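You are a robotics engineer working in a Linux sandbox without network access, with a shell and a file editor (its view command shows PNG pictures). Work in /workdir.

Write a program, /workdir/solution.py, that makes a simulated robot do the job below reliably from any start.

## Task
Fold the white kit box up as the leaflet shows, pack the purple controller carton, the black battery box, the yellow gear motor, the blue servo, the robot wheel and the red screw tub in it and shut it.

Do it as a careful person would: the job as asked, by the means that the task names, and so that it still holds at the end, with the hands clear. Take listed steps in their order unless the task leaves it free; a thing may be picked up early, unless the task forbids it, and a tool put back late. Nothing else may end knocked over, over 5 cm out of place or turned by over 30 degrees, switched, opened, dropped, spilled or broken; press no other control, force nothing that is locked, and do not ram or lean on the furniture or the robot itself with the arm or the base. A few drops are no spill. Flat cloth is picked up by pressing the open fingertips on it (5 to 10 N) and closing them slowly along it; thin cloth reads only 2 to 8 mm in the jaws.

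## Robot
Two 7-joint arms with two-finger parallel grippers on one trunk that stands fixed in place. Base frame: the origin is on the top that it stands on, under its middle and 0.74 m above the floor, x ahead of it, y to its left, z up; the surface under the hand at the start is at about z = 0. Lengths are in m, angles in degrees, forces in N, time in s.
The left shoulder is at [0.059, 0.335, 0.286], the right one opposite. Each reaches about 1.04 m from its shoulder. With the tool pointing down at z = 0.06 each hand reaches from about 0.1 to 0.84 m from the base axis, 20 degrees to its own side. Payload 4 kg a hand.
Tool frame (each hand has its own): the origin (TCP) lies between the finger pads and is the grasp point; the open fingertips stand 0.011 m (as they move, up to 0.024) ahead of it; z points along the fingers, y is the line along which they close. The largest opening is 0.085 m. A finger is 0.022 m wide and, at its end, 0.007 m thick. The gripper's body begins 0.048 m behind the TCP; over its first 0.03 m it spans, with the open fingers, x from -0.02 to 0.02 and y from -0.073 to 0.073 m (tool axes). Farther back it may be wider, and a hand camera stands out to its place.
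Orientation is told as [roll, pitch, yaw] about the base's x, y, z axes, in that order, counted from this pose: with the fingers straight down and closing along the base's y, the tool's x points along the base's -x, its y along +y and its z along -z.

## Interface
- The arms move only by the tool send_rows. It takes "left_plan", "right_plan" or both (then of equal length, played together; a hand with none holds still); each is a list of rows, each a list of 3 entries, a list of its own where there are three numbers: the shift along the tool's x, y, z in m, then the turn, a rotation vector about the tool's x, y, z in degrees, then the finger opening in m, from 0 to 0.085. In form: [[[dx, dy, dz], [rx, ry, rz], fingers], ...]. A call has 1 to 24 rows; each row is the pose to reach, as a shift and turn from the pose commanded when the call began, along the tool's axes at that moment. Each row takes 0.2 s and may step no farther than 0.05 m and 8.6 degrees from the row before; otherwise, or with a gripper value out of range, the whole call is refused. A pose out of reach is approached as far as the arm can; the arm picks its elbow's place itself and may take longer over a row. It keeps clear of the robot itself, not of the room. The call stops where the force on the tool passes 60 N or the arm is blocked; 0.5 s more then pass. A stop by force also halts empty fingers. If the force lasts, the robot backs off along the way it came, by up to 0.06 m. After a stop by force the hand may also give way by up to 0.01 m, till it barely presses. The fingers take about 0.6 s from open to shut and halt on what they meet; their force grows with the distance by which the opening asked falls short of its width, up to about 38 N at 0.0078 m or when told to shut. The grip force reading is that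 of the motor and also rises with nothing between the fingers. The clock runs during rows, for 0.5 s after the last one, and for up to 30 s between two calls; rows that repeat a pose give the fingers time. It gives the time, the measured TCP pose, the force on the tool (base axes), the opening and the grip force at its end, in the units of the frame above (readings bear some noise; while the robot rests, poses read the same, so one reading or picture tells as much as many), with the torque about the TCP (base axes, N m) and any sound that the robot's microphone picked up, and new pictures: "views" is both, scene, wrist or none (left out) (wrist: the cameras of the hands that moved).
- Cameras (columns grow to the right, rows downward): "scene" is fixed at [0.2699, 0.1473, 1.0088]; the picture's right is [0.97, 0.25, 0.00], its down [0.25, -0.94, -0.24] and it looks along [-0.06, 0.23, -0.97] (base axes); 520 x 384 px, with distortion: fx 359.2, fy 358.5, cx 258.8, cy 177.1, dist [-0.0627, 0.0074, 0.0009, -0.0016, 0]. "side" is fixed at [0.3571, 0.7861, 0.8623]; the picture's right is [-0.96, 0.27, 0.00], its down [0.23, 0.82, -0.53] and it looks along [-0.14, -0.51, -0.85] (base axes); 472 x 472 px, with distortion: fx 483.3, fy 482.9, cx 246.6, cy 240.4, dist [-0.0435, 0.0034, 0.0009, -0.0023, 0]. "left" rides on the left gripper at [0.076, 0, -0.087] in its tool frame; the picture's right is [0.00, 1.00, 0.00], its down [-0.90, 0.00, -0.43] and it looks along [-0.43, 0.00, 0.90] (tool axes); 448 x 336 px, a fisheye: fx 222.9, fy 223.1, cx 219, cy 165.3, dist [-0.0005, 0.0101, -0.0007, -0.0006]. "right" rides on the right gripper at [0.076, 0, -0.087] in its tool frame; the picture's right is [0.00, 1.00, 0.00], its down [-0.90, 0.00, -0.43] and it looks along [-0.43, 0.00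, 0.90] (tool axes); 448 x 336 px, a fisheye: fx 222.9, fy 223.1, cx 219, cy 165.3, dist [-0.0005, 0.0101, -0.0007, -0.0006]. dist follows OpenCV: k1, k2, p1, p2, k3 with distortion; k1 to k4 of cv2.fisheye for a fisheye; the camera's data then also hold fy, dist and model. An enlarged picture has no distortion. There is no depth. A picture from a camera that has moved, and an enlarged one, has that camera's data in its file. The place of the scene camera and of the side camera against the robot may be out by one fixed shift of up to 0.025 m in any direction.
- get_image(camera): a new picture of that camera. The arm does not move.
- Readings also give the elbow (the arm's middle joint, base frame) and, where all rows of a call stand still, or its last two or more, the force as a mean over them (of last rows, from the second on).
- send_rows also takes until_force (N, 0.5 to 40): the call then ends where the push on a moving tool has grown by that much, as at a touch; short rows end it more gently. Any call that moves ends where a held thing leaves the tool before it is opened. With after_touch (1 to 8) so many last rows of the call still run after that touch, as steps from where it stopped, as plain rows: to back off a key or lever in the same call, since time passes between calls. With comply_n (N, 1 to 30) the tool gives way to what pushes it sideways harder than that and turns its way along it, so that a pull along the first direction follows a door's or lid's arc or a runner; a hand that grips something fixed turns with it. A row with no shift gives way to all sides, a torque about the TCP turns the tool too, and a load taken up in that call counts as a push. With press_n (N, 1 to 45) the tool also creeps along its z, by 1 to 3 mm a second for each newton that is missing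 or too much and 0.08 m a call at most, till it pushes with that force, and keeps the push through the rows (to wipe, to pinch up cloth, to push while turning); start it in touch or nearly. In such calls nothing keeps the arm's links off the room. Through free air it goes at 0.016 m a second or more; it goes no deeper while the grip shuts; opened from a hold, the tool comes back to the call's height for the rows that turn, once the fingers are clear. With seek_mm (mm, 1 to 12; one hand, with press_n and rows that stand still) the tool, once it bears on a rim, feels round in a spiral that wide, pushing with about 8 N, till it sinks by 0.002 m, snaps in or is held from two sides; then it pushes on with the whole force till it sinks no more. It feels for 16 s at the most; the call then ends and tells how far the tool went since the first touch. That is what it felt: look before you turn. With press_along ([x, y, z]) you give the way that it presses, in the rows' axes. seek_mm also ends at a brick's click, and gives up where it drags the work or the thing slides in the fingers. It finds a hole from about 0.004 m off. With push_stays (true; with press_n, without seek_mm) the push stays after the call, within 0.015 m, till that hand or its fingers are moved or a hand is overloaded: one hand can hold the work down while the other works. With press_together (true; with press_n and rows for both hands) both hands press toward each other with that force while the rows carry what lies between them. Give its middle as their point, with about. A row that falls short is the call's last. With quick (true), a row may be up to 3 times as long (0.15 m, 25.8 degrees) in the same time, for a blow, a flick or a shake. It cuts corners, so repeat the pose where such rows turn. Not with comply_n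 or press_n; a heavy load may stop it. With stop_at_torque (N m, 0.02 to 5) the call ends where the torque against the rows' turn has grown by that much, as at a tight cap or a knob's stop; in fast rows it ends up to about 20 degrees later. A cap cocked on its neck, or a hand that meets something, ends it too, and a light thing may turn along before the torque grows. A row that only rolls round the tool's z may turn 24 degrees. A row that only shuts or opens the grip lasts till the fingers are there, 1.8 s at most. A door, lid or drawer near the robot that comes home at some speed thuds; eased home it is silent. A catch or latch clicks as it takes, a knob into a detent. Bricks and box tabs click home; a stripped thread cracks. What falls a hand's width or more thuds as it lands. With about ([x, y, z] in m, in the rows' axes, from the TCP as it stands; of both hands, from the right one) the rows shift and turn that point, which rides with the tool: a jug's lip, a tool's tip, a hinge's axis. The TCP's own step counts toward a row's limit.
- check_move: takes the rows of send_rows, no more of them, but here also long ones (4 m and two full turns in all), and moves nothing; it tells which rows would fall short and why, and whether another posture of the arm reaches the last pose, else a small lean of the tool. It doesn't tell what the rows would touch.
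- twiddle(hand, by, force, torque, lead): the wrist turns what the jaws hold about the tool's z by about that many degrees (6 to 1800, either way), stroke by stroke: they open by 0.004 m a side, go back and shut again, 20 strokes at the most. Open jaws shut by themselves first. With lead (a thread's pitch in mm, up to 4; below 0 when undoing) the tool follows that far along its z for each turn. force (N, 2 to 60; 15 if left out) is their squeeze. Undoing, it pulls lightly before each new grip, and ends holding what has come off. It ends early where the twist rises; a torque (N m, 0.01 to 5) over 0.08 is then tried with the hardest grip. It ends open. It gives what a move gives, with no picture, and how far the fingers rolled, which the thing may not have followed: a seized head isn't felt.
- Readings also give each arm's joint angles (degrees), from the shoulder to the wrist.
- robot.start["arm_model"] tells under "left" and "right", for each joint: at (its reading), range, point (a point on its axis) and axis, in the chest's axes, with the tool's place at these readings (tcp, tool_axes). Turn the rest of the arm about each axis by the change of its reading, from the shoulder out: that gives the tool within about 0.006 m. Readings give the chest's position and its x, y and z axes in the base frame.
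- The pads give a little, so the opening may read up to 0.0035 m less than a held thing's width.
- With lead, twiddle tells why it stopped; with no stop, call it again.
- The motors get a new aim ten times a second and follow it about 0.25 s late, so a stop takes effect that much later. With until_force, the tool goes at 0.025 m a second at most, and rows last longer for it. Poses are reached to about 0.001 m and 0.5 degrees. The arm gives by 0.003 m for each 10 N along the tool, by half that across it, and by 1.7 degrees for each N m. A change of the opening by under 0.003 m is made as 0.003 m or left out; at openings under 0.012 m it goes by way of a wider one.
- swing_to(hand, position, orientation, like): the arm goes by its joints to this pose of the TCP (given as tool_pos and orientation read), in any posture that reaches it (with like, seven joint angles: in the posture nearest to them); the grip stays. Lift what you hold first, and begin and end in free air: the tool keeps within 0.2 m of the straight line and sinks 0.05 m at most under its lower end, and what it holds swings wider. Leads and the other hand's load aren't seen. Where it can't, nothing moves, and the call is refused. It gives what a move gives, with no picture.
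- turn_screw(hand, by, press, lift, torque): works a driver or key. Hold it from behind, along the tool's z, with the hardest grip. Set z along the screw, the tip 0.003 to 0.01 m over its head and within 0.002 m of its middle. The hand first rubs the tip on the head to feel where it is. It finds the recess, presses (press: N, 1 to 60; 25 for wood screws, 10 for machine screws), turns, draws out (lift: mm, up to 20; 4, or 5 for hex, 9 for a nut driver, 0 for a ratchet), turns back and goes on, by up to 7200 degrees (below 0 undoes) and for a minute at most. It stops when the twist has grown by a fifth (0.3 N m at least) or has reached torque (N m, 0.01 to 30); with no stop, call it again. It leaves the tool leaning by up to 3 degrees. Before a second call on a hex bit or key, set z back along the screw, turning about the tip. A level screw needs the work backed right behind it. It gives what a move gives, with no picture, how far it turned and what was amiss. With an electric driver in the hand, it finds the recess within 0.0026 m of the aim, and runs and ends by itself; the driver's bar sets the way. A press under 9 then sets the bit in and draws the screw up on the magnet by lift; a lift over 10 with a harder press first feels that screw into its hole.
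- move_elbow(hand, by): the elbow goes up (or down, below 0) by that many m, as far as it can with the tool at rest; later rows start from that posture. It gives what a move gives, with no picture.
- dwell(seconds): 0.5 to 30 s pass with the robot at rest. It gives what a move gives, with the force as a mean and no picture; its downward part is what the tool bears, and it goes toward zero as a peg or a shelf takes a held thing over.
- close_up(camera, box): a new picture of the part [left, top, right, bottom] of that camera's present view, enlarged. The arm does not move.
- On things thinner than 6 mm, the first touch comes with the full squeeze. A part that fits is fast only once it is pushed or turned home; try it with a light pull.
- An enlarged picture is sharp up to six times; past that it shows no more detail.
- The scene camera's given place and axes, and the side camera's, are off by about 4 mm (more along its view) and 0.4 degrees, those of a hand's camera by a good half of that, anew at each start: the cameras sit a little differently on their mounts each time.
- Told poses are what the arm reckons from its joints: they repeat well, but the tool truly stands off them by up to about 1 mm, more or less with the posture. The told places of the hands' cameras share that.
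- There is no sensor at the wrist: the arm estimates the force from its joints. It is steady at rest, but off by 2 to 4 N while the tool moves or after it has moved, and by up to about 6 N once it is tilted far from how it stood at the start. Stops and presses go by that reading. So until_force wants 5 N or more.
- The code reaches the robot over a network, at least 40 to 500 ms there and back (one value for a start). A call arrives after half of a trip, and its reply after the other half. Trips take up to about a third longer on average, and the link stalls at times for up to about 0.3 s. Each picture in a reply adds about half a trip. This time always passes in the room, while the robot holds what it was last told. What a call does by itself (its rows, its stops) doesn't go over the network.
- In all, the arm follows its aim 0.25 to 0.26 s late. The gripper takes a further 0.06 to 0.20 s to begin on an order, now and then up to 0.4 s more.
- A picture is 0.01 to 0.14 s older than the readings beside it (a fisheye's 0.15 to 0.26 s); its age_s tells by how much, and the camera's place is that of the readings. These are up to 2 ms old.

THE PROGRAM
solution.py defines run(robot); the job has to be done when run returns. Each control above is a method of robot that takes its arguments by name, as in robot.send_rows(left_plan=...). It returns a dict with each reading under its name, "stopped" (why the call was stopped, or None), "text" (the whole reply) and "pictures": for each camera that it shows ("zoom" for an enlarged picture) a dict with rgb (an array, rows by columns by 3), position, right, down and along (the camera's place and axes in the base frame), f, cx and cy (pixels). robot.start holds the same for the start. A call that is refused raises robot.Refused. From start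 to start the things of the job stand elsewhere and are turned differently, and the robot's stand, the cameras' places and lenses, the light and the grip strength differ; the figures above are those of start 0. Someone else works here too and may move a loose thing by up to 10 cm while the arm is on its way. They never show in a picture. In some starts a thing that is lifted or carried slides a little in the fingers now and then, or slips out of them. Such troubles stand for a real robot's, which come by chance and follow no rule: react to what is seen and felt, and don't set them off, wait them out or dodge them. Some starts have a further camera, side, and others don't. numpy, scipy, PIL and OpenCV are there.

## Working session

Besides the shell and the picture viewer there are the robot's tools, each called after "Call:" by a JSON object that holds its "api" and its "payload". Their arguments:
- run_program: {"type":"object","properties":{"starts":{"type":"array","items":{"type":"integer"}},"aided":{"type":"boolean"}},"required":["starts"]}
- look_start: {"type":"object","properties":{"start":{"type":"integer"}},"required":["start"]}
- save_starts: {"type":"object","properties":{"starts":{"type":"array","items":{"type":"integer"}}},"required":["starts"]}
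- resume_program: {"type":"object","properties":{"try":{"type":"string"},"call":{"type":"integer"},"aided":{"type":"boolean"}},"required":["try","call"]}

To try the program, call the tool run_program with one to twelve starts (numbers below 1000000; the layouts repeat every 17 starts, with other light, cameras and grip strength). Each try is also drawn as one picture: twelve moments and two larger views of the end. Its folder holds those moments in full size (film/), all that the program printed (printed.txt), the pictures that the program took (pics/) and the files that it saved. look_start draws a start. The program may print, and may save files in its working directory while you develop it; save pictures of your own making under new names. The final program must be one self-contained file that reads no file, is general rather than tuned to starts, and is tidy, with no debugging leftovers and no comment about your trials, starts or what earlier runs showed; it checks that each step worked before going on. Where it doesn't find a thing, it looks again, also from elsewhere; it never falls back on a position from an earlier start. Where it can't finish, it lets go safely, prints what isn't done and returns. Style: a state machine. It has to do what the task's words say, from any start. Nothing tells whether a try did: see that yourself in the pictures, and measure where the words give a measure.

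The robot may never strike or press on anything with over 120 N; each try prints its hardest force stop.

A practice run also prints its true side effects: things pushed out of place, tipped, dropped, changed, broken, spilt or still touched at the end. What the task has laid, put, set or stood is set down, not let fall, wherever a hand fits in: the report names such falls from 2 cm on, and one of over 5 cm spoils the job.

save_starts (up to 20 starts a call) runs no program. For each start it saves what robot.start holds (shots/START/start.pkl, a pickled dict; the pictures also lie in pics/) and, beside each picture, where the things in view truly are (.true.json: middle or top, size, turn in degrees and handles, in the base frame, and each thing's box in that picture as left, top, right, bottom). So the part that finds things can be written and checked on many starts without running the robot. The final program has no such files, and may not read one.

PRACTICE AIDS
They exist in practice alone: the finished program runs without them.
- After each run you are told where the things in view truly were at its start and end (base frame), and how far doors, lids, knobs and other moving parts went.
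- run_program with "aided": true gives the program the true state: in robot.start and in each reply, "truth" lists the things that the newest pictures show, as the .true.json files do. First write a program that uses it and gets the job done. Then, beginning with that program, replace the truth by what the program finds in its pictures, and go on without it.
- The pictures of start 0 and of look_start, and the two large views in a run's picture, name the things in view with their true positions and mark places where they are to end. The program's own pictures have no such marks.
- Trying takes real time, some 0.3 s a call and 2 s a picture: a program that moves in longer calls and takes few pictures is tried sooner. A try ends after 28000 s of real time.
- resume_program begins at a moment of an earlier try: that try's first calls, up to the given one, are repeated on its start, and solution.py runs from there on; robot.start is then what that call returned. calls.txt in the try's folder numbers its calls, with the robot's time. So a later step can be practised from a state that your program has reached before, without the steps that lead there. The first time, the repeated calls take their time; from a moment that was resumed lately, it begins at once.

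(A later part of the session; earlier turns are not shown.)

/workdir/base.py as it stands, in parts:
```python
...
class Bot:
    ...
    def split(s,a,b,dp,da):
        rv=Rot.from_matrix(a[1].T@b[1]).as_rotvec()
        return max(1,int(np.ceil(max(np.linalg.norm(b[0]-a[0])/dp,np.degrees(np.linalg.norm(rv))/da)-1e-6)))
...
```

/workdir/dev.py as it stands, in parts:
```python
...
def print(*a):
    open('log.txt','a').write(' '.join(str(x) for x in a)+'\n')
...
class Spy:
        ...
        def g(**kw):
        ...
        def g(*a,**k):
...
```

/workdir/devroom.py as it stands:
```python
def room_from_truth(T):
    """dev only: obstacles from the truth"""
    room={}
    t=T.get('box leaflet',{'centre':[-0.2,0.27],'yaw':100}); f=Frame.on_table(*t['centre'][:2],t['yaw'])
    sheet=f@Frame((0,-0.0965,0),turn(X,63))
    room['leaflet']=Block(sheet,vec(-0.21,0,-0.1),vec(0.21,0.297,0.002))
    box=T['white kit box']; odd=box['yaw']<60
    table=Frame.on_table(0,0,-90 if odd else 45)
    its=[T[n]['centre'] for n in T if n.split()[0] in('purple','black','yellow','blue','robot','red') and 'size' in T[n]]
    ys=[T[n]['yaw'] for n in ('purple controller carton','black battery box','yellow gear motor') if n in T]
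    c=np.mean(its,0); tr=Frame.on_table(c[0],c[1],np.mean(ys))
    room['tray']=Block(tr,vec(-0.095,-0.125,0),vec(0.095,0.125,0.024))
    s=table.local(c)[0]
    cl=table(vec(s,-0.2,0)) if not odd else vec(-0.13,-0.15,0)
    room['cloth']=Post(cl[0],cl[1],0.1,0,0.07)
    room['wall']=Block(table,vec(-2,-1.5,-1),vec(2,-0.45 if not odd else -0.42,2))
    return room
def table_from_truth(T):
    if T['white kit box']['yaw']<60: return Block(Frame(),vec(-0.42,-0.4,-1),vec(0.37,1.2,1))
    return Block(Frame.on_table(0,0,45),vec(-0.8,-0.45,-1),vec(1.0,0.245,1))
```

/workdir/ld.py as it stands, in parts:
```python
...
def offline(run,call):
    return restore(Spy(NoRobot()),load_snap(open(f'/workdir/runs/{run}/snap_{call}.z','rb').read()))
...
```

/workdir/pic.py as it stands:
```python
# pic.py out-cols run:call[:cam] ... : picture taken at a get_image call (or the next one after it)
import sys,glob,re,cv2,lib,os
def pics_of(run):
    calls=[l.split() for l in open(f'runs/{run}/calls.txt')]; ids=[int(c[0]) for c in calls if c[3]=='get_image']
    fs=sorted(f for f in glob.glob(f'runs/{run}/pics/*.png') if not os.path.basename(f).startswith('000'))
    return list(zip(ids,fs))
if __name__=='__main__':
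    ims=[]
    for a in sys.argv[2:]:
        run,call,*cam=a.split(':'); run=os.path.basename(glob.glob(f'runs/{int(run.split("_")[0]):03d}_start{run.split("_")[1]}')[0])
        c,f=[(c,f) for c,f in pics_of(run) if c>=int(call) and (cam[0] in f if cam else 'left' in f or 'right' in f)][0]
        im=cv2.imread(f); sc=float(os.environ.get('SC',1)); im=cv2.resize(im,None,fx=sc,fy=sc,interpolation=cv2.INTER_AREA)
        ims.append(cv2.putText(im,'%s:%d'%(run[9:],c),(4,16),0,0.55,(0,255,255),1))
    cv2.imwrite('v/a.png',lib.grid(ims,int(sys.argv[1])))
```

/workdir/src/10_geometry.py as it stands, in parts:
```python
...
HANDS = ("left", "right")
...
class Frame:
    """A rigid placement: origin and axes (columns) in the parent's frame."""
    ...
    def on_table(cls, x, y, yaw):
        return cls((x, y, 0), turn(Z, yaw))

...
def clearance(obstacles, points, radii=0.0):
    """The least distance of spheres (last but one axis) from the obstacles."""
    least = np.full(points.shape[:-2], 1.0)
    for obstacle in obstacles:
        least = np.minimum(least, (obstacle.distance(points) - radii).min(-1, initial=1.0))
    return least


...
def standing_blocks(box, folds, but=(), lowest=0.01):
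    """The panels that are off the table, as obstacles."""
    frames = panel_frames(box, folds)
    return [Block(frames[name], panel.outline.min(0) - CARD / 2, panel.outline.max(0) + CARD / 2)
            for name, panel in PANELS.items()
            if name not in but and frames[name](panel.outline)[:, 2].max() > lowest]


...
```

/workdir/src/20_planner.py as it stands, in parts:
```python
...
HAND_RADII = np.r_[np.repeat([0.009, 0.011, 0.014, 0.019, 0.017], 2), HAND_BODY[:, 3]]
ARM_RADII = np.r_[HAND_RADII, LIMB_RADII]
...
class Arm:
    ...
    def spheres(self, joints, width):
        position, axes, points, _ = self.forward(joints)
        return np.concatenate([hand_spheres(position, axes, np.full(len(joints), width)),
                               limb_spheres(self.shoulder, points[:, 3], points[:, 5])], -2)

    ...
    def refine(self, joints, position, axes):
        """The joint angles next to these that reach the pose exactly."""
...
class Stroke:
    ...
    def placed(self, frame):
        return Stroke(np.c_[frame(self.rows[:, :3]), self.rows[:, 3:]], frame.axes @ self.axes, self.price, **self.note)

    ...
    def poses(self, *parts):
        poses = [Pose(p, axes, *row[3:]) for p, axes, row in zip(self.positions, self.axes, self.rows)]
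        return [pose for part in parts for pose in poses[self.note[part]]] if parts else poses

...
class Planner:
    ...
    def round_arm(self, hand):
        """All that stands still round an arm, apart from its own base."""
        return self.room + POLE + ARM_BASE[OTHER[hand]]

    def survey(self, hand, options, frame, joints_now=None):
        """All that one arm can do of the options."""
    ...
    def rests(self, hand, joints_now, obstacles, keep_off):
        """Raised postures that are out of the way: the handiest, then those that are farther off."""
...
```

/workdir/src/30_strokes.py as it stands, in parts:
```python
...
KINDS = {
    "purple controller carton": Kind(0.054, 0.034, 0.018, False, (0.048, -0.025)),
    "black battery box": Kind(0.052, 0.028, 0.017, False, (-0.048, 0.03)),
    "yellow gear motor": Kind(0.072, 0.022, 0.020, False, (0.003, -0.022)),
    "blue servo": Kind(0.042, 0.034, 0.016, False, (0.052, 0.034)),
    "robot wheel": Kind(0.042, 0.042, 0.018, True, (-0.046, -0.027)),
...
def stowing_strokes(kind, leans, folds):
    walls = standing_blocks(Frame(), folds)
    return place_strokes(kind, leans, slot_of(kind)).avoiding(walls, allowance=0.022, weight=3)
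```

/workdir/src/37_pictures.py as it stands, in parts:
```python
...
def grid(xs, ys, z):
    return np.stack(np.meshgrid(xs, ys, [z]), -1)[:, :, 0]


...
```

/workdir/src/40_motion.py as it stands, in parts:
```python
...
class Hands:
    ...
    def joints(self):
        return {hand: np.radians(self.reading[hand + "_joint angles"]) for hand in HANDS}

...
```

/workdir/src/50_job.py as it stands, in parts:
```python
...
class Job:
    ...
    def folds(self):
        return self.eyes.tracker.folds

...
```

View /workdir/v/a.png

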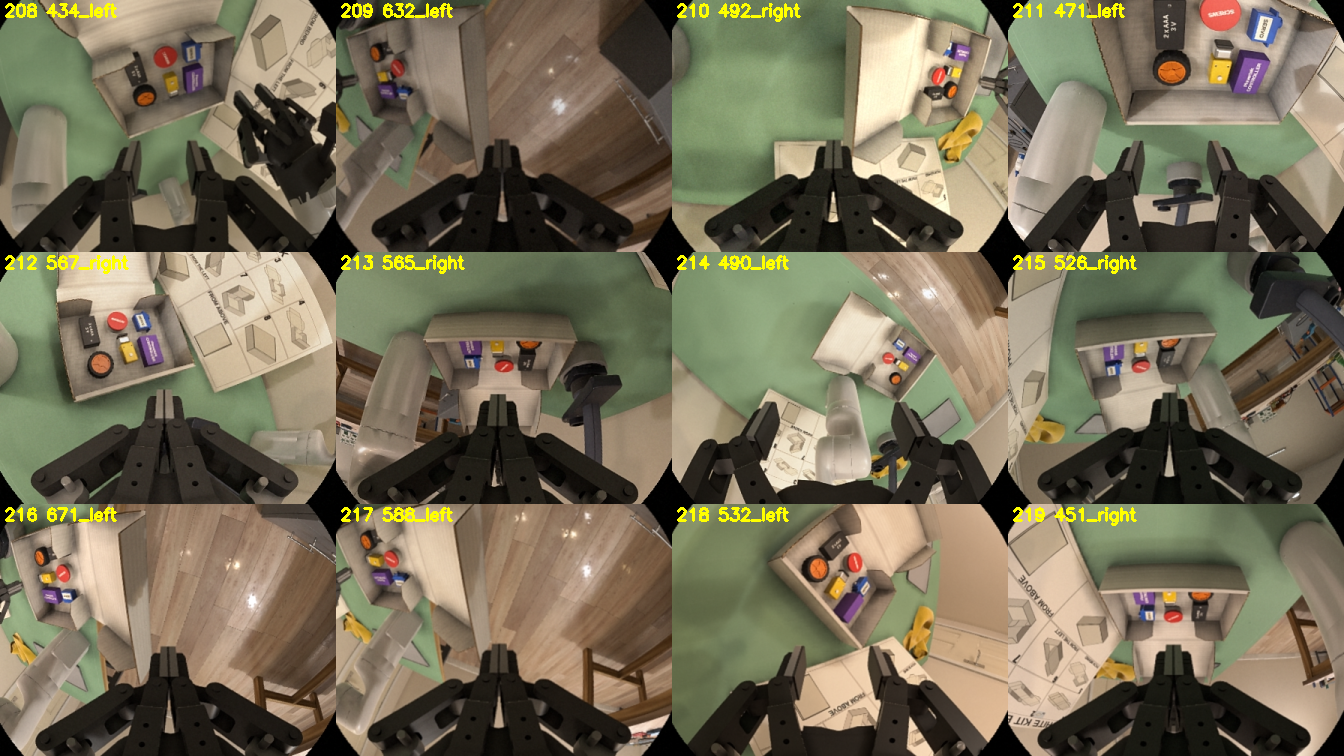

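View /workdir/v/b.png

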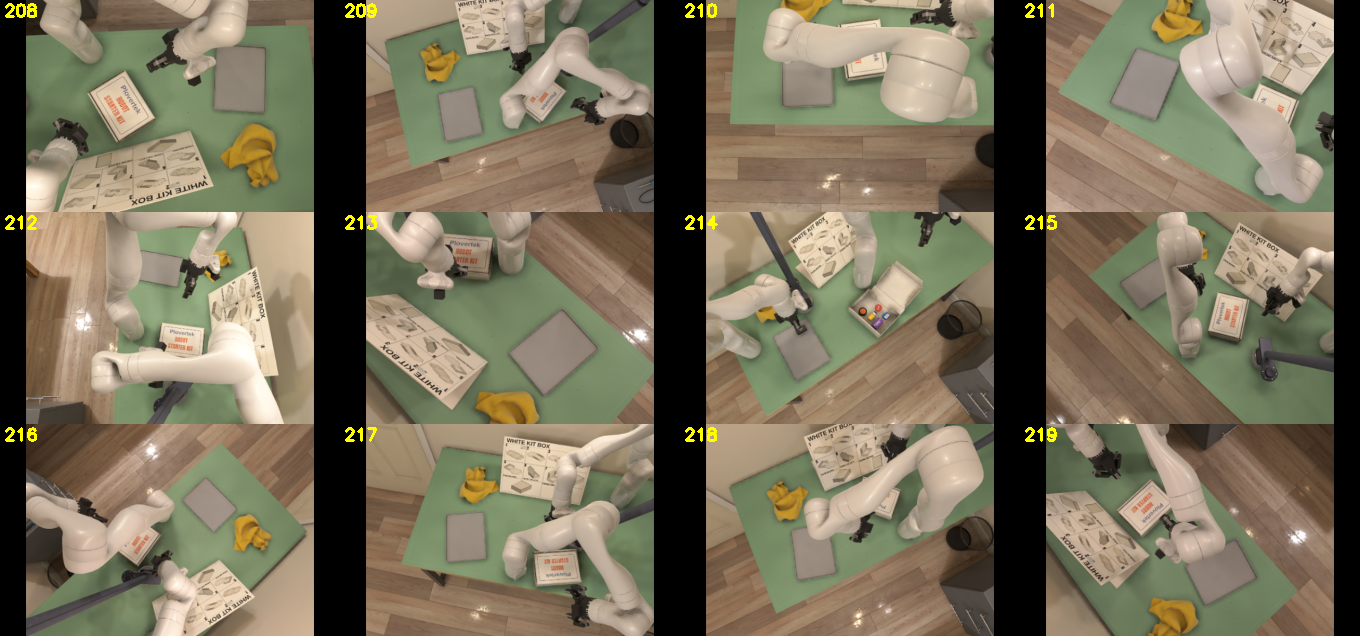

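```bash
cd /workdir && sed -n '370,433p' runs/082_start214/calls.txt | awk '{printf "%s %s %s | ", $1,$2,$4}'; echo; ls runs/082_start214; python3 - <<'E'
import json,glob,numpy as np
from scipy.spatial.transform import Rotation as R
for f in sorted(glob.glob('runs/082_start214/pics/*.json'))[-75:]:
    if 'scene' in f or 'side' in f: continue
    j=json.load(open(f))
    print(f.split('/')[-1], np.round(j['position'],3), np.round(j['along'],2), np.round(j['right'],2))
E
cat ld.py; cat S.sh; ls runs/sim | head
```

```text
370 937.8 send_rows | 371 938.2 get_image | 372 938.8 get_image | 373 940.7 send_rows | 374 944.4 send_rows | 375 945.7 send_rows | 376 947.6 send_rows | 377 948.1 get_image | 378 956.1 swing_to | 379 957.7 send_rows | 380 958.1 get_image | 381 959.9 send_rows | 382 960.3 get_image | 383 962.9 send_rows | 384 964.6 send_rows | 385 966.0 send_rows | 386 967.9 send_rows | 387 973.4 swing_to | 388 974.5 send_rows | 389 974.9 get_image | 390 975.5 get_image | 391 977.4 send_rows | 392 981.1 send_rows | 393 982.5 send_rows | 394 984.5 send_rows | 395 984.9 get_image | 396 989.0 swing_to | 397 990.7 send_rows | 398 991.1 get_image | 399 993.1 send_rows | 400 993.4 get_image | 401 996.1 send_rows | 402 997.8 send_rows | 403 999.1 send_rows | 404 1001.1 send_rows | 405 1006.6 swing_to | 406 1007.6 send_rows | 407 1008.0 get_image | 408 1008.7 get_image | 409 1010.8 send_rows | 410 1014.5 send_rows | 411 1015.8 send_rows | 412 1017.8 send_rows | 413 1018.2 get_image | 414 1024.2 swing_to | 415 1025.4 send_rows | 416 1025.8 get_image | 417 1028.1 send_rows | 418 1028.5 get_image | 419 1031.7 send_rows | 420 1034.4 send_rows | 421 1035.8 send_rows | 422 1037.8 send_rows | 423 1039.2 send_rows | 424 1040.5 send_rows | 425 1040.9 get_image | 426 1041.5 get_image |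 427 1042.2 get_image | 428 1044.2 send_rows | 429 1044.6 get_image | 430 1045.2 get_image | 431 1046.0 get_image | 432 1047.9 send_rows | 433 1048.3 get_image | 
calls.txt
film
film.png
pics
printed.txt
solution.py
327_left.json [0.323 0.571 0.175] [-0.63 -0.16 -0.76] [ 0.21 -0.98  0.03]
333_left.json [0.346 0.46  0.293] [-0.67  0.05 -0.74] [ 0.2  -0.95 -0.24]
334_right.json [0.22  0.18  0.285] [-0.1  -0.01 -1.  ] [ 0.2  -0.98 -0.01]
339_right.json [ 0.192 -0.129  0.3  ] [-0.26  0.15 -0.95] [-0.5  -0.87 -0.  ]
346_left.json [ 0.113 -0.218  0.233] [ 0.01  0.18 -0.98] [-1.    0.04  0.  ]
348_left.json [ 0.114 -0.218  0.168] [ 0.    0.18 -0.98] [-1.    0.02 -0.  ]
357_left.json [0.292 0.291 0.235] [ 0.04 -0.17 -0.98] [ 0.98  0.21 -0.  ]
363_left.json [0.292 0.291 0.234] [ 0.04 -0.17 -0.98] [ 0.98  0.21 -0.  ]
368_left.json [ 0.194 -0.282  0.196] [-0.03  0.65 -0.76] [-1.   -0.04 -0.  ]
370_left.json [ 0.189 -0.282  0.132] [ 0.    0.65 -0.76] [-1.    0.01  0.  ]
378_left.json [0.276 0.142 0.196] [-0.13  0.63 -0.76] [-0.98 -0.2  -0.  ]
384_left.json [0.276 0.142 0.196] [-0.13  0.64 -0.76] [-0.98 -0.2  -0.  ]
388_right.json [ 0.303 -0.019  0.213] [-0.19 -0.38 -0.91] [ 0.89 -0.45  0.  ]
390_right.json [ 0.303 -0.019  0.148] [-0.19 -0.38 -0.9 ] [ 0.89 -0.45 -0.  ]
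398_right.json [0.225 0.375 0.216] [ 0.09 -0.42 -0.9 ] [0.98 0.2  0.  ]
404_right.json [0.226 0.376 0.214] [ 0.09 -0.42 -0.9 ] [ 0.98  0.2  -0.  ]
407_right.json [ 0.221 -0.187  0.231] [ 0.18  0.05 -0.98] [-0.26  0.97 -0.  ]
409_right.json [ 0.22  -0.188  0.166] [ 0.17  0.05 -0.98] [-0.26  0.97  0.  ]
416_right.json [0.2   0.271 0.235] [ 0.04 -0.18 -0.98] [ 0.98  0.2  -0.  ]
422_right.json [0.2   0.272 0.232] [ 0.04 -0.18 -0.98] [ 0.98  0.2  -0.  ]
425_right.json [ 0.198 -0.007  0.213] [-0.03 -0.43 -0.9 ] [ 1.   -0.07  0.  ]
427_right.json [ 0.198 -0.009  0.149] [-0.03 -0.43 -0.9 ] [ 1.   -0.07  0.  ]
434_right.json [0.277 0.38  0.216] [ 0.09 -0.42 -0.9 ] [ 0.98  0.21 -0.  ]
440_right.json [0.276 0.379 0.215] [ 0.09 -0.42 -0.9 ] [0.98 0.2  0.  ]
443_right.json [ 0.121 -0.006  0.215] [-0.03 -0.43 -0.9 ] [ 1.   -0.07  0.  ]
445_right.json [ 0.119 -0.005  0.15 ] [-0.02 -0.43 -0.9 ] [ 1.   -0.04  0.  ]
452_left.json [0.254 0.53  0.498] [-0.32 -0.28 -0.9 ] [ 0.67 -0.74 -0.01]
453_right.json [ 0.119 -0.006  0.237] [-0.02 -0.43 -0.9 ] [ 1.   -0.04  0.  ]
456_left.json [0.254 0.53  0.498] [-0.32 -0.28 -0.9 ] [ 0.67 -0.74 -0.01]
457_right.json [ 0.119 -0.006  0.237] [-0.02 -0.43 -0.9 ] [ 1.   -0.04  0.  ]
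460_left.json [0.254 0.53  0.498] [-0.32 -0.28 -0.9 ] [ 0.67 -0.74 -0.01]
461_right.json [ 0.119 -0.006  0.237] [-0.02 -0.43 -0.9 ] [ 1.   -0.04  0.  ]
463_left.json [0.254 0.53  0.498] [-0.32 -0.28 -0.9 ] [ 0.67 -0.74 -0.01]
464_right.json [ 0.119 -0.006  0.237] [-0.02 -0.43 -0.9 ] [ 1.   -0.04  0.  ]
466_left.json [0.254 0.53  0.498] [-0.32 -0.28 -0.9 ] [ 0.67 -0.74 -0.01]
467_right.json [ 0.119 -0.006  0.237] [-0.02 -0.43 -0.9 ] [ 1.   -0.04  0.  ]
469_left.json [0.254 0.53  0.498] [-0.32 -0.28 -0.9 ] [ 0.67 -0.74 -0.01]
470_right.json [ 0.119 -0.006  0.237] [-0.02 -0.43 -0.9 ] [ 1.   -0.04  0.  ]
472_left.json [0.254 0.53  0.498] [-0.32 -0.28 -0.9 ] [ 0.67 -0.74 -0.01]
473_right.json [ 0.119 -0.006  0.237] [-0.02 -0.43 -0.9 ] [ 1.   -0.04  0.  ]
475_left.json [0.254 0.53  0.498] [-0.32 -0.28 -0.9 ] [ 0.67 -0.74 -0.01]
476_right.json [ 0.119 -0.006  0.237] [-0.02 -0.43 -0.9 ] [ 1.   -0.04  0.  ]
478_left.json [0.254 0.53  0.498] [-0.32 -0.28 -0.9 ] [ 0.67 -0.74 -0.01]
479_right.json [ 0.119 -0.006  0.237] [-0.02 -0.43 -0.9 ] [ 1.   -0.04  0.  ]
481_left.json [0.254 0.53  0.498] [-0.32 -0.28 -0.9 ] [ 0.67 -0.74 -0.01]
482_right.json [ 0.119 -0.006  0.237] [-0.02 -0.43 -0.9 ] [ 1.   -0.04  0.  ]
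484_left.json [0.254 0.53  0.498] [-0.32 -0.28 -0.9 ] [ 0.67 -0.74 -0.01]
485_right.json [ 0.119 -0.006  0.237] [-0.02 -0.43 -0.9 ] [ 1.   -0.04  0.  ]
487_left.json [0.254 0.53  0.498] [-0.32 -0.28 -0.9 ] [ 0.67 -0.74 -0.01]
488_right.json [ 0.119 -0.006  0.237] [-0.02 -0.43 -0.9 ] [ 1.   -0.04  0.  ]
490_left.json [0.254 0.53  0.498] [-0.32 -0.28 -0.9 ] [ 0.67 -0.74 -0.01]
491_right.json [ 0.119 -0.006  0.237] [-0.02 -0.43 -0.9 ] [ 1.   -0.04  0.  ]
import glob,sys,time
for f in sorted(glob.glob('/workdir/src/[12345]*.py'))+['/workdir/devroom.py']: exec(compile(open(f).read(),f,'exec'))
_print=print; exec(open('/workdir/dev.py').read()); print=log=_print
import lib,pickle
class NoRobot:
    start={}; Refused=KeyError
def offline(run,call):
    return restore(Spy(NoRobot()),load_snap(open(f'/workdir/runs/{run}/snap_{call}.z','rb').read()))
def plot(j,boxes=(),title='',arms=True,things=None,table=None):
    g=MAP_GRID+Z*0.003; im=np.full(g.shape,255,np.uint8); im[(table or j.eyes.table).distance(g)<0]=(170,210,170)
    for n,o in list((things or j.planner.things).items())+[('s',s) for s in STAND]: im[o.distance(g)<0]={'heaps':(0,0,255),'tray':(90,90,90),'s':(0,0,0)}.get(n,(200,150,100))
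    px=lambda p:np.int32((np.asarray(p)[...,:2]-MAP_TICKS[0])/MAP_STEP+.5)
    for k,(b,f) in enumerate(boxes or [(j.box,j.folds)]):
        fr=panel_frames(b,f)
        for n,p in PANELS.items(): cv2.polylines(im,[px(fr[n](p.outline))],True,[(120,0,120),(0,120,200),(0,140,0),(200,0,0)][k%4],1)
    if arms:
        for h in HANDS:
            s=j.hands.spheres(h)[0]; pts=px(np.array([j.planner.arms[h].shoulder,s[len(HAND_RADII)+5],s[16],s[0]])); cv2.polylines(im,[pts],False,(0,0,160),2)
    im=im[::-1][70:430,90:450].copy(); cv2.putText(im,title,(3,14),0,0.5,(0,0,0),1); return im
#!/bin/bash
# S.sh layouts... : sim in the background on both cores -> o1.txt
cd /workdir; : > o1.txt; printf '%s\n' "$@" | xargs -P2 -I{} sh -c 'timeout 900 python3 sim.py {} 2>&1 | tail -4 >> o1.txt'; sort -n o1.txt
snap_0.z
snap_100.z
snap_1100.z
snap_1200.z
snap_1300.z
snap_1600.z
snap_200.z
snap_300.z
snap_500.z
snap_800.z
```

```bash
cd /workdir && cat src/30_strokes.py | sed -n '/def stowing_strokes/,/^def /p;/def place_strokes/,/^def /p;/def pick_strokes/,/^def /p'; grep -n "def standing_blocks" -A22 src/*.py | cut -d- -f3- | head -40; grep -n "GRIP_LEANS *=\|GRIP_LEANS," src/*.py | head -3; grep -n "^KINDS" -A9 src/10*.py; grep -n "^STAGES" -A4 src/*.py; ls shots | tr '\n' ' '; ls -d runs/0[5-8]*_start* | awk -F start '{if ($2%17==10) print}'; cat sim.py | head -70
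```

```text
def pick_strokes(kind, leans, by_its_ends):
    turns, strokes = range(90 * by_its_ends, 360, 30 if kind.round else 180), []
    span = kind.length if by_its_ends else kind.width
    for wide, price in ((min(span + 0.024, WIDEST), 0.0), (span + 0.011, 0.008)):
        rows = [(HOVER, wide, FAST), (0.035, wide, FAST), (0, wide, EASY), (0, span - 0.004, SLOW)]
        strokes += item_strokes(leans, turns, rows, price)
    return Options([stroke.placed(Frame(Z * TRAY_FLOOR)) for stroke in strokes])


def slot_of(kind):
def place_strokes(kind, leans, slot):
    wide = kind.width + 0.008
    rows = [(HOVER, 0, FAST), (0.07, 0, 0.02), (0, 0, 0.02), (0, wide, FAST), (HOVER, wide, 0.02)]
    return Options([stroke.placed(slot) for stroke in item_strokes(leans, (0, 180), rows)])


def stowing_strokes(kind, leans, folds):
def stowing_strokes(kind, leans, folds):
    walls = standing_blocks(Frame(), folds)
    return place_strokes(kind, leans, slot_of(kind)).avoiding(walls, allowance=0.022, weight=3)


src/10_geometry.py:181:def standing_blocks(box, folds, but=(), lowest=0.01):
    """The panels that are off the table, as obstacles."""
    frames = panel_frames(box, folds)
    return [Block(frames[name], panel.outline.min(0) - CARD / 2, panel.outline.max(0) + CARD / 2)
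            for name, panel in PANELS.items()
            if name not in but and frames[name](panel.outline)[:, 2].max() > lowest]


def dense_outline(outline, step):
    ends = np.roll(outline, -1, 0)
    counts = np.ceil(np.linalg.norm(ends - outline, axis=1) / step).astype(int)
    return np.concatenate([np.linspace(a, b, n, endpoint=False) for a, b, n in zip(outline, ends, counts)])


RIMS = {name: dense_outline(panel.outline, 0.02) for name, panel in PANELS.items()}


def carried_by(name, creases):
    return name is not None and (name in creases or carried_by(PANELS[name].parent, creases))


def rim_points(box, folds, moved_by=("floor",)):
    frames = panel_frames(box, folds)
src/30_strokes.py:325:GRIP_LEANS = (0, -15, 15, -30, 30)
src/33_steps.py:62:            self.work, self.hold = stowing_strokes(KINDS[name], GRIP_LEANS, folds), None
src/50_job.py:356:            pick = self.pick_plan(name, hand, GRIP_LEANS, by_its_ends=True)
src/33_steps.py:20:STAGES = (SIDES, EARS, ("front wall",), ("inner wall",), LID_FLAPS, ("back wall",), tuple(KINDS), ("lid",))
src/33_steps.py-21-LEAST_ANGLES = {**dict.fromkeys(SIDES, 82), **dict.fromkeys(EARS, 62), "front wall": 30, "back wall": 12,
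src/33_steps.py-22-                "left wing": 79, "right wing": 79, "tuck flap": 48}
src/33_steps.py-23-LOCKED = dict.fromkeys(("wall top", "inner wall", "left front ear", "right front ear"), 90)
src/33_steps.py-24-
0 1 10 11 12 13 14 15 16 17 18 19 2 20 21 22 23 24 25 26 27 28 29 3 30 31 32 33 34 35 36 37 38 39 4 40 41 42 43 44 45 46 47 48 49 5 50 56 6 61 63 7 73 78 8 80 9 runs/060_start61
runs/067_start95
runs/068_start112
runs/070_start129
runs/079_start1013
runs/081_start197
runs/082_start214
import os; os.environ['OMP_NUM_THREADS']='1'; os.environ['OPENBLAS_NUM_THREADS']='1'
exec(open('/workdir/ld.py').read())
LEAST_HOLD=-1
OUT=[]
def print(*a): OUT.append('!'+' '.join(map(str,a))+'!')
class Fake:
    class Refused(Exception): pass
    def __init__(s,st):
        s.start=st; s.arms={h:Arm(h,st) for h in HANDS}; s.q={h:np.radians(st[h+'_joint angles']) for h in HANDS}; s.w={h:0.085 for h in HANDS}; s.t=0; s.n=0; s.T={}; s.job=None; s.worst={}
        s.aim={h:s.fk(h) for h in HANDS}
    def fk(s,h): return tuple(a[0] for a in s.arms[h].forward(s.q[h][None])[:2])
    def reply(s,**k):
        r=dict(stopped=None,time=s.t,**k); s.n+=1
        for h in HANDS:
            p,a=s.fk(h); w=s.w[h]; j=s.job
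            if j.step in KINDS and w==0 and (j.held or p[2]<0.05): w=KINDS[j.step].width
            r.update({h+'_tool_pos':p,h+'_orientation':Rotation.from_matrix(a@TOOL_DOWN).as_euler('xyz',degrees=True),h+'_width':w,h+'_joint angles':np.degrees(s.q[h]),h+'_wrist_force':[0,0,0]})
        return r
    def hit(s,what):
        S={h:s.arms[h].spheres(s.q[h][None],s.w[h]) for h in HANDS}; j=s.job
        g={'arms':gap_between(S['left'],S['right'],ARM_RADII)[0]}
        for h in HANDS:
            g['stand']=min(g.get('stand',1),clearance(POLE+ARM_BASE[OTHER[h]],S[h],ARM_RADII)[0])
            for n,o in j.planner.things.items():
                if n!='tray' or j.step not in KINDS: g[n]=min(g.get(n,1),clearance([o],S[h],ARM_RADII)[0])
        for n,v in g.items():
            if v<-0.004 and os.environ.get('DBG'):
                _print(n,j.step,what,round(v*1000),{h:np.degrees(s.q[h]).round() for h in HANDS}); _print([(c.hand,c.room,np.degrees(c.joints).round()) for c in j.plan[1:] if c]); _tb.print_stack(limit=7); sys.exit()
            if v<0.001: s.worst[n,ab(j.step or 'x'),what]=min(s.worst.get((n,ab(j.step or 'x'),what),1),v)
    def send_rows(s,**k):
        plans={h:k[h+'_plan'] for h in HANDS if h+'_plan' in k}; base=dict(s.aim); extra={}
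        for i in range(len(next(iter(plans.values())))):
            for h,rows in plans.items():
                sh,tw,w=rows[i]; p=base[h][0]+base[h][1]@sh; a=base[h][1]@Rotation.from_rotvec(tw,degrees=True).as_matrix()
                q=np.clip(s.arms[h].refine(s.q[h],p,a),-JOINT_LIMITS-0.02,JOINT_LIMITS+0.02)
                for _ in range(6):
                    q2=s.arms[h].refine(q,p,a)
                    if (np.abs(q2)<JOINT_LIMITS+0.02).all(): q=q2; break
                    q=np.clip(q2,-JOINT_LIMITS+0.05,JOINT_LIMITS-0.05)
                s.q[h]=q; s.w[h]=w; s.aim[h]=(p,a)
                if np.linalg.norm(s.fk(h)[0]-p)>0.004: extra={'out of reach':1}; s.aim[h]=s.fk(h)
            s.t+=0.2
            if i%2==0: s.hit('rows')
        s.t+=0.8; return s.reply(**extra)
    def swing_to(s,hand,position,orientation,like):
        q=s.arms[hand].refine(np.radians(like),np.array(position),Rotation.from_euler('xyz',orientation,degrees=True).as_matrix()@TOOL_DOWN); q0=s.q[hand]
        for f in np.linspace(0,1,12): s.q[hand]=q0+f*(q-q0); s.hit('swing')
        s.t+=1+np.degrees(np.abs(q-q0).max())/18; s.aim[hand]=s.fk(hand); return s.reply()
class FakeEyes(Eyes):
    def look(s,*c): return [None]*len(c)
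    def find_all(s,v): s.tracker.put_box(s.box0,0.0005); s.table,s.tray=s.R['table'],s.R['tray']; return True
    def obstacles(s,v): return s.R['things']
    def follow_box(s,views,outcomes=None,reach=0):
        t=s.tracker; d=min(t.doubt(),0.004)*0.4; t.put_box(t.box.moved(*s.rng.normal(0,1,3)*(d,d,d*200)),0.0003); t.cov[3:15,3:15]*=0; t.cov+=1e-9*np.eye(len(t.cov)); t.cov[3:18,3:18]=1e-5*np.eye(15)
        if outcomes: s.votes=s.votes*0; s.votes[-1]=999
        return 'seen'
    def find_item(s,name,views,near=None,reach=0):
        j=s.robot.job
        if np.linalg.norm(near-j.box.origin)<0.08 and j.step==name and j.tries[name]: s.true[name]=j.box@slot_of(KINDS[name])
        if name not in j.todo: s.true[name]=j.box@slot_of(KINDS[name])
        s.items[name]=s.true[name]; return True
def shuffle(e,rng):
    R=e.R; tb=R['table'].frame; lf=R['things']["leaflet's foot"].frame; old=R['tray']; cells=MAP_GRID[R['things']['heaps'].field<0]
    if tb.local(lf.origin)[1]>0: tb=Frame(tb.origin,tb.axes@turn(Z,180))
    U=rng.uniform
    while True:
        box=tb.moved(U(0.08,0.19),U(0.055,0.135),U(64,102)); leaf=tb.moved(U(0.04,0.17),U(-0.235,-0.15),U(168,194)); tray=tb.moved(U(0.455,0.505),U(0.13,0.178),U(164,198))
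        th={**R['things'],"leaflet": Block(leaf @ LEAFLET_SLOPE, vec(-0.21, 0, -0.1), vec(0.21, 0.297, 0.002)),"leaflet's foot": Block(leaf, vec(-0.21, -0.0965, 0), vec(0.21, 0.0965, 0.004)),"tray": Block(tray, vec(-0.095, -0.125, 0), vec(0.095, 0.125, 0.024))}
        rim=box(rim_points(Frame(),{})); outl=lambda f,a,b:f(dense_outline(np.array([(-a,-b,0.01),(a,-b,0.01),(a,b,0.01),(-a,b,0.01)]),0.01))
        if clearance(list(th.values()),rim)>0.002 and clearance(STAND,box(RIMS['floor']+0.01*Z))>0.025 and clearance(STAND+[th['heaps'],th['back of the room']],outl(leaf,.21,.0965))>0.005 and clearance(STAND+[th['heaps'],th["leaflet's foot"]],outl(tray,.095,.125))>0.005: break
```

```bash
cd /workdir && python3 pic.py 3 82_214:445:right 82_214:453:right 82_214:454:scene 82_214:440:right 82_214:452:left 82_214:492:scene
```

```text
Traceback (most recent call last):
  File "/workdir/pic.py", line 11, in <module>
    c,f=[(c,f) for c,f in pics_of(run) if c>=int(call) and (cam[0] in f if cam else 'left' in f or 'right' in f)][0]
        ~~~~~~~~~~~~~~~~~~~~~~~~~~~~~~~~~~~~~~~~~~~~~~~~~~~~~~~~~~~~~~~~~~~~~~~~~~~~~~~~~~~~~~~~~~~~~~~~~~~~~~~~~^^^
IndexError: list index out of range
```

View /workdir/v/a.png

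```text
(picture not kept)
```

```bash
cd /workdir && python3 - <<'E'
import cv2,lib
d='runs/082_start214/pics/'
ims=[cv2.resize(cv2.imread(d+n+'.png'),(448,336)) for n in ('445_right','453_right','454_scene','492_scene')]
cv2.imwrite('v/a.png',lib.grid(ims,2))
E
ls runs/079_start1013 runs/070_start129 | grep -v png | tr '\n' ' '; grep -n "KINDS *=" -B3 -A9 src/*.py | cut -c1-170 | head -30; sed -n '/def item_strokes/,/^def /p' src/30_strokes.py; grep -n "def slot_of" -A4 src/30_strokes.py; sed -n '70,120p' sim.py | cut -c1-400
```

```text
runs/070_start129: calls.txt film log.txt moves.pkl pics printed.txt res.pkl snap_102.z snap_118.z snap_128.z snap_144.z snap_159.z snap_169.z snap_192.z snap_207.z snap_223.z snap_232.z snap_247.z snap_25.z snap_264.z snap_268.z snap_289.z snap_309.z snap_327.z snap_345.z snap_365.z snap_388.z snap_409.z snap_42.z snap_54.z snap_70.z snap_86.z solution.py  runs/079_start1013: calls.txt film log.txt moves.pkl pics printed.txt res.pkl snap_112.z snap_129.z snap_139.z snap_156.z snap_172.z snap_182.z snap_207.z snap_225.z snap_240.z snap_256.z snap_265.z snap_281.z snap_299.z snap_304.z snap_31.z snap_324.z snap_342.z snap_360.z snap_382.z snap_400.z snap_425.z snap_447.z snap_49.z snap_61.z snap_78.z snap_95.z solution.py src/30_strokes.py-314-# ---------------------------------------------------------------- the things to pack
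src/30_strokes.py-315-
src/30_strokes.py-316-Kind = collections.namedtuple("Kind", "length width height round slot")
src/30_strokes.py:317:KINDS = {
src/30_strokes.py-318-    "purple controller carton": Kind(0.054, 0.034, 0.018, False, (0.048, -0.025)),
src/30_strokes.py-319-    "black battery box": Kind(0.052, 0.028, 0.017, False, (-0.048, 0.03)),
src/30_strokes.py-320-    "yellow gear motor": Kind(0.072, 0.022, 0.020, False, (0.003, -0.022)),
src/30_strokes.py-321-    "blue servo": Kind(0.042, 0.034, 0.016, False, (0.052, 0.034)),
src/30_strokes.py-322-    "robot wheel": Kind(0.042, 0.042, 0.018, True, (-0.046, -0.027)),
src/30_strokes.py-323-    "red screw tub": Kind(0.037, 0.037, 0.019, True, (0.0, 0.04)),
src/30_strokes.py-324-}
src/30_strokes.py-325-GRIP_LEANS = (0, -15, 15, -30, 30)
src/30_strokes.py-326-TRAY_FLOOR = 0.004
def item_strokes(leans, turns, rows, price=0.0):
    """Ways down to a thing that lies along x: rows of height, opening and pace."""
    strokes = []
    for lean, yaw in itertools.product(leans, turns):
        axes = turn(Z, yaw) @ turn(Y, lean) @ TOOL_DOWN
        tip = axes[:, 2] * (1, 1, 0) * 0.007 + Z * (0.003 + corner_drop(axes))
        strokes.append(Stroke([(*(tip + Z * up), width, pace) for up, width, pace in rows], axes,
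                              price + lean_price(lean), lean=lean, yaw=yaw))
    return strokes


def pick_strokes(kind, leans, by_its_ends):
349:def slot_of(kind):
350-    return Frame((*kind.slot, CARD), turn(Z, 90))
351-
352-
353-def place_strokes(kind, leans, slot):
        if clearance(list(th.values()),rim)>0.002 and clearance(STAND,box(RIMS['floor']+0.01*Z))>0.025 and clearance(STAND+[th['heaps'],th['back of the room']],outl(leaf,.21,.0965))>0.005 and clearance(STAND+[th['heaps'],th["leaflet's foot"]],outl(tray,.095,.125))>0.005: break
    if abs(wrap(old.yaw-tray.yaw))>90: tray=tray.moved(0,0,180)
    e.true={n:tray@Frame(old.local(f.origin),old.axes.T@f.axes) for n,f in e.true.items()}; R['things'],R['tray'],e.box0=th,tray,box
def simulate(i,seed=0):
    k=27 if i%17==10 else i; st=lib.start(k); T=lib.truth(k); r=Fake(st); j=r.job=Job(r); OUT.clear(); fr=lambda t:Frame.on_table(*t['centre'][:2],t['yaw'])
    j.planner.random=np.random.default_rng(seed)
    e=j.eyes=FakeEyes(r,j.hands); e.R=load_snap(open(f'/workdir/rooms/{i%17}.z','rb').read()); e.rng=np.random.default_rng(seed); e.box0=fr(T['white kit box']); e.true={n:fr(T[n]) for n in KINDS}
    h=e.R['things']['heaps']; e.R['things']['heaps']=Heaps((h.field<0)&(np.linalg.norm(MAP_GRID-e.R['tray'].origin,axis=-1)<0.42)&(clearance(STAND+[e.R['things']["leaflet's foot"]],MAP_GRID[:,:,None])>0.07),0.08)
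    if seed>=10: shuffle(e,np.random.default_rng(seed*17+i))
    th=e.R['things']
    for n,top in (('tray',0.024),("leaflet's foot",0.004)): f=Frame(th[n].frame.origin*(1,1,0),th[n].frame.axes); th[n]=Block(f,th[n].half*(-1,-1,0)-Z,th[n].half*(1,1,0)+Z*top)
    def logged(n):
        f=getattr(j,n)
        def g():
            if n=='fold': OUT.append('%s:%s%d'%(ab(j.step),j.plan[1].hand[0],j.plan[0]*1000))
            if n in('slide','fold','fetch','stow'): j.snap=snap_of(j)
            if n=='lock': j.hands.clicks=2
            b=j.box; t0=time.process_time()
            try: res=f()
            except Trouble:
                open(f'/workdir/runs/sim/snap_{i*100+seed}.z','wb').write(j.snap); raise
            if n=='slide': OUT.append('[%d,%d,%d %ds]'%(*(j.box.origin[:2]*100),j.box.yaw,time.process_time()-t0) if apart(b,j.box,FLOOR_CORNERS)>0.001 else '[none]')
            if n=='give_up': open(f'/workdir/runs/sim/snap_{i*100+seed}.z','wb').write(j.snap)
            if n=='fetch': OUT.append('+')
            return res
        setattr(j,n,g)
    for n in ('slide','fold','fetch','stow','lock','give_up'): logged(n)
    t0=time.process_time(); j.run()
    _print(i,seed,'OK' if not j.todo else 'FAIL','t=%d cpu=%d n%d'%(r.t,time.process_time()-t0,j.placer.nudge*1000),' '.join(OUT[:-1])[:700],{' '.join(k):round(v*1000) for k,v in r.worst.items()} or '',flush=True)
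os.makedirs('/workdir/runs/sim',exist_ok=True)
if __name__=='__main__':
    for a in sys.argv[1:]: simulate(*map(int,a.split(':')))
```

View /workdir/v/a.png

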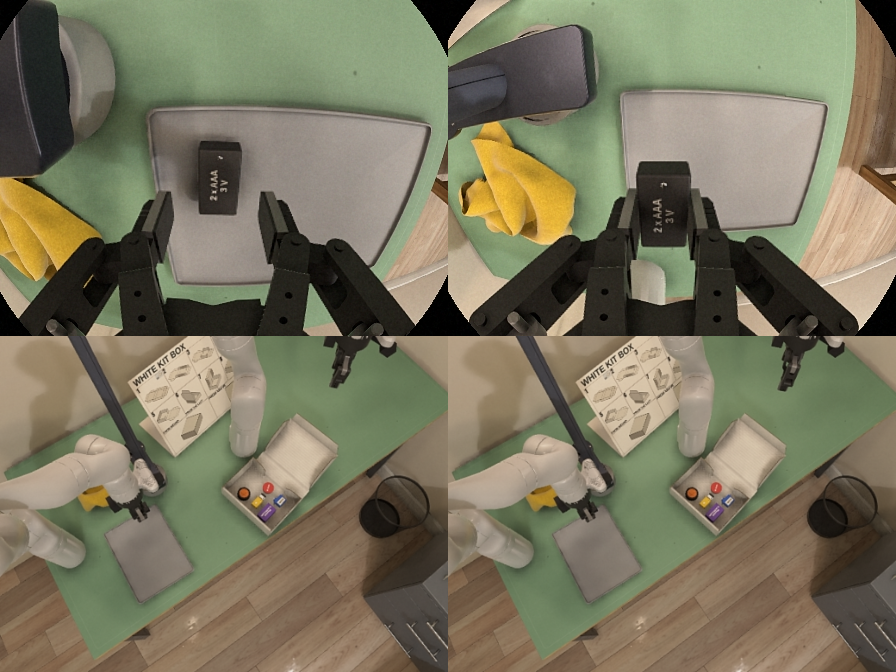

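```bash
cd /workdir && cat > r214.py <<'E'
exec(open('/workdir/ld.py').read())
j=offline('079_start1013',382)
P=j.planner; print(j.box.origin,j.box.yaw,{k:round(v) for k,v in j.folds.items()}); print({h:np.degrees(q).round() for h,q in j.hands.joints().items()})
name='black battery box'; kind=KINDS[name]
P.shunned={h:[] for h in HANDS}
for dx,dy,bw in ((0,0,None),(-0.004,0,None),(0,0.004,None),(0,0,75),(0,0,60),(0,0,45),(0,0,30)):
    box=Frame.on_table(0.249+dx,0.262+dy,11); folds=dict(j.folds)
    if bw: folds['back wall']=bw
    opt=stowing_strokes(kind._replace(width=0.027),(0,),folds)
    s=P.survey('right',opt,box,j.hands.joints())
    print('--',dx,dy,bw,len(s))
    for c in s:
        st=c.stroke.placed(box).poses()[0]; g=P.arms['right'].refine(c.joints[0],*st[:2])
        sp=P.arms['right'].spheres(g[None],0.027); nh=len(HAND_RADII)
        print(c.stroke.note,round(c.room*1000),round(c.price*1000),np.degrees(g).round(),'room',[round(1000*clearance([o],sp,ARM_RADII)[0]) for o in P.round_arm('right')],'box',round(1000*clearance(standing_blocks(box,folds),sp,ARM_RADII)[0]),'low',round(1000*((sp[...,2]-ARM_RADII).min()-0.02)),
          'rests',len(P.rests('left',j.hands.joints(),standing_blocks(box,folds),np.r_[j.hands.spheres('right'),c.spheres])))
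E
time python3 r214.py
```

```text
[0.2197 0.1645 0.    ] -25.24365778510571 {'front wall': 90, 'wall top': 90, 'inner wall': 90, 'back wall': 27, 'lid': 2, 'tuck flap': 62, 'left side': 87, 'left front ear': 90, 'left back ear': 88, 'left wing': 92, 'right side': 90, 'right front ear': 90, 'right back ear': 93, 'right wing': 92}
{'left': array([122.,  32.,  78., 132., -23.,  48., -92.]), 'right': array([ 18.,   5.,   2.,  85.,   0.,  90., -11.])}
-- 0 0 None 4
{'lean': 0, 'yaw': 0} 18 5 [  77.   52.   -0.   58.   -0.   70. -156.] room [257, 258, 252, 219, 328, 759, 258, 152, 233, 37, 18] box 62 low 85 rests 0
{'lean': 0, 'yaw': 0} 18 6 [  87.   53.   22.   58.  -18.   72. -146.] room [257, 258, 250, 211, 315, 759, 258, 111, 233, 37, 18] box 62 low 85 rests 0
{'lean': 0, 'yaw': 0} 18 7 [  95.   57.   45.   59.  -38.   77. -136.] room [255, 258, 244, 202, 293, 759, 250, 54, 228, 37, 18] box 62 low 85 rests 0
{'lean': 0, 'yaw': 0} 10 7 [  68.   54.  -22.   57.   19.   72. -167.] room [257, 258, 250, 223, 342, 759, 258, 171, 233, 37, 18] box 62 low 85 rests 0
-- -0.004 0 None 4
{'lean': 0, 'yaw': 0} 15 5 [  78.   52.   -0.   58.   -0.   70. -157.] room [253, 255, 252, 219, 328, 759, 256, 151, 230, 34, 15] box 62 low 85 rests 0
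{'lean': 0, 'yaw': 0} 15 6 [  87.   53.   22.   59.  -18.   72. -146.] room [253, 255, 250, 212, 315, 759, 256, 109, 230, 34, 15] box 62 low 85 rests 0
{'lean': 0, 'yaw': 0} 15 7 [  96.   57.   45.   59.  -38.   77. -136.] room [253, 255, 244, 202, 290, 759, 251, 52, 229, 34, 15] box 62 low 85 rests 0
{'lean': 0, 'yaw': 0} 10 7 [  69.   54.  -22.   57.   19.   72. -167.] room [253, 255, 250, 221, 341, 759, 256, 171, 230, 34, 15] box 62 low 85 rests 0
-- 0 0.004 None 4
{'lean': 0, 'yaw': 0} 16 5 [  77.   53.   -0.   57.   -0.   71. -156.] room [257, 259, 251, 218, 329, 755, 260, 151, 235, 35, 16] box 62 low 85 rests 0
{'lean': 0, 'yaw': 0} 16 6 [  86.   53.   22.   57.  -18.   72. -146.] room [257, 259, 249, 211, 316, 755, 259, 111, 235, 35, 16] box 62 low 85 rests 0
{'lean': 0, 'yaw': 0} 16 7 [  95.   57.   45.   58.  -37.   78. -136.] room [254, 259, 243, 201, 295, 755, 250, 56, 227, 35, 16] box 62 low 85 rests 0
{'lean': 0, 'yaw': 0} 11 7 [  69.   55.  -22.   56.   18.   72. -166.] room [257, 259, 249, 220, 341, 755, 260, 170, 235, 35, 16] box 62 low 85 rests 0
-- 0 0 75 0
-- 0 0 60 4
{'lean': 0, 'yaw': 0} 18 5 [  77.   52.   -0.   58.   -0.   70. -156.] room [257, 258, 252, 219, 328, 759, 258, 152, 233, 37, 18] box 46 low 85 rests 0
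{'lean': 0, 'yaw': 0} 18 6 [  87.   53.   22.   58.  -18.   72. -146.] room [257, 258, 250, 211, 315, 759, 258, 111, 233, 37, 18] box 46 low 85 rests 0
{'lean': 0, 'yaw': 0} 18 7 [  95.   57.   45.   59.  -38.   77. -136.] room [255, 258, 244, 202, 293, 759, 250, 54, 228, 37, 18] box 46 low 85 rests 0
{'lean': 0, 'yaw': 0} 10 7 [  68.   54.  -22.   57.   19.   72. -167.] room [257, 258, 250, 223, 342, 759, 258, 171, 233, 37, 18] box 46 low 85 rests 0
-- 0 0 45 4
{'lean': 0, 'yaw': 0} 18 5 [  77.   52.   -0.   58.   -0.   70. -156.] room [257, 258, 252, 219, 328, 759, 258, 152, 233, 37, 18] box 62 low 85 rests 0
{'lean': 0, 'yaw': 0} 18 6 [  87.   53.   22.   58.  -18.   72. -146.] room [257, 258, 250, 211, 315, 759, 258, 111, 233, 37, 18] box 62 low 85 rests 0
{'lean': 0, 'yaw': 0} 18 7 [  95.   57.   45.   59.  -38.   77. -136.] room [255, 258, 244, 202, 293, 759, 250, 54, 228, 37, 18] box 62 low 85 rests 0
{'lean': 0, 'yaw': 0} 10 7 [  68.   54.  -22.   57.   19.   72. -167.] room [257, 258, 250, 223, 342, 759, 258, 171, 233, 37, 18] box 62 low 85 rests 0
-- 0 0 30 4
{'lean': 0, 'yaw': 0} 18 5 [  77.   52.   -0.   58.   -0.   70. -156.] room [257, 258, 252, 219, 328, 759, 258, 152, 233, 37, 18] box 62 low 85 rests 0
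{'lean': 0, 'yaw': 0} 18 6 [  87.   53.   22.   58.  -18.   72. -146.] room [257, 258, 250, 211, 315, 759, 258, 111, 233, 37, 18] box 62 low 85 rests 0
{'lean': 0, 'yaw': 0} 18 7 [  95.   57.   45.   59.  -38.   77. -136.] room [255, 258, 244, 202, 293, 759, 250, 54, 228, 37, 18] box 62 low 85 rests 0
{'lean': 0, 'yaw': 0} 10 7 [  68.   54.  -22.   57.   19.   72. -167.] room [257, 258, 250, 223, 342, 759, 258, 171, 233, 37, 18] box 62 low 85 rests 0
real	0m3.619s
user	0m4.307s
sys	0m0.104s
```

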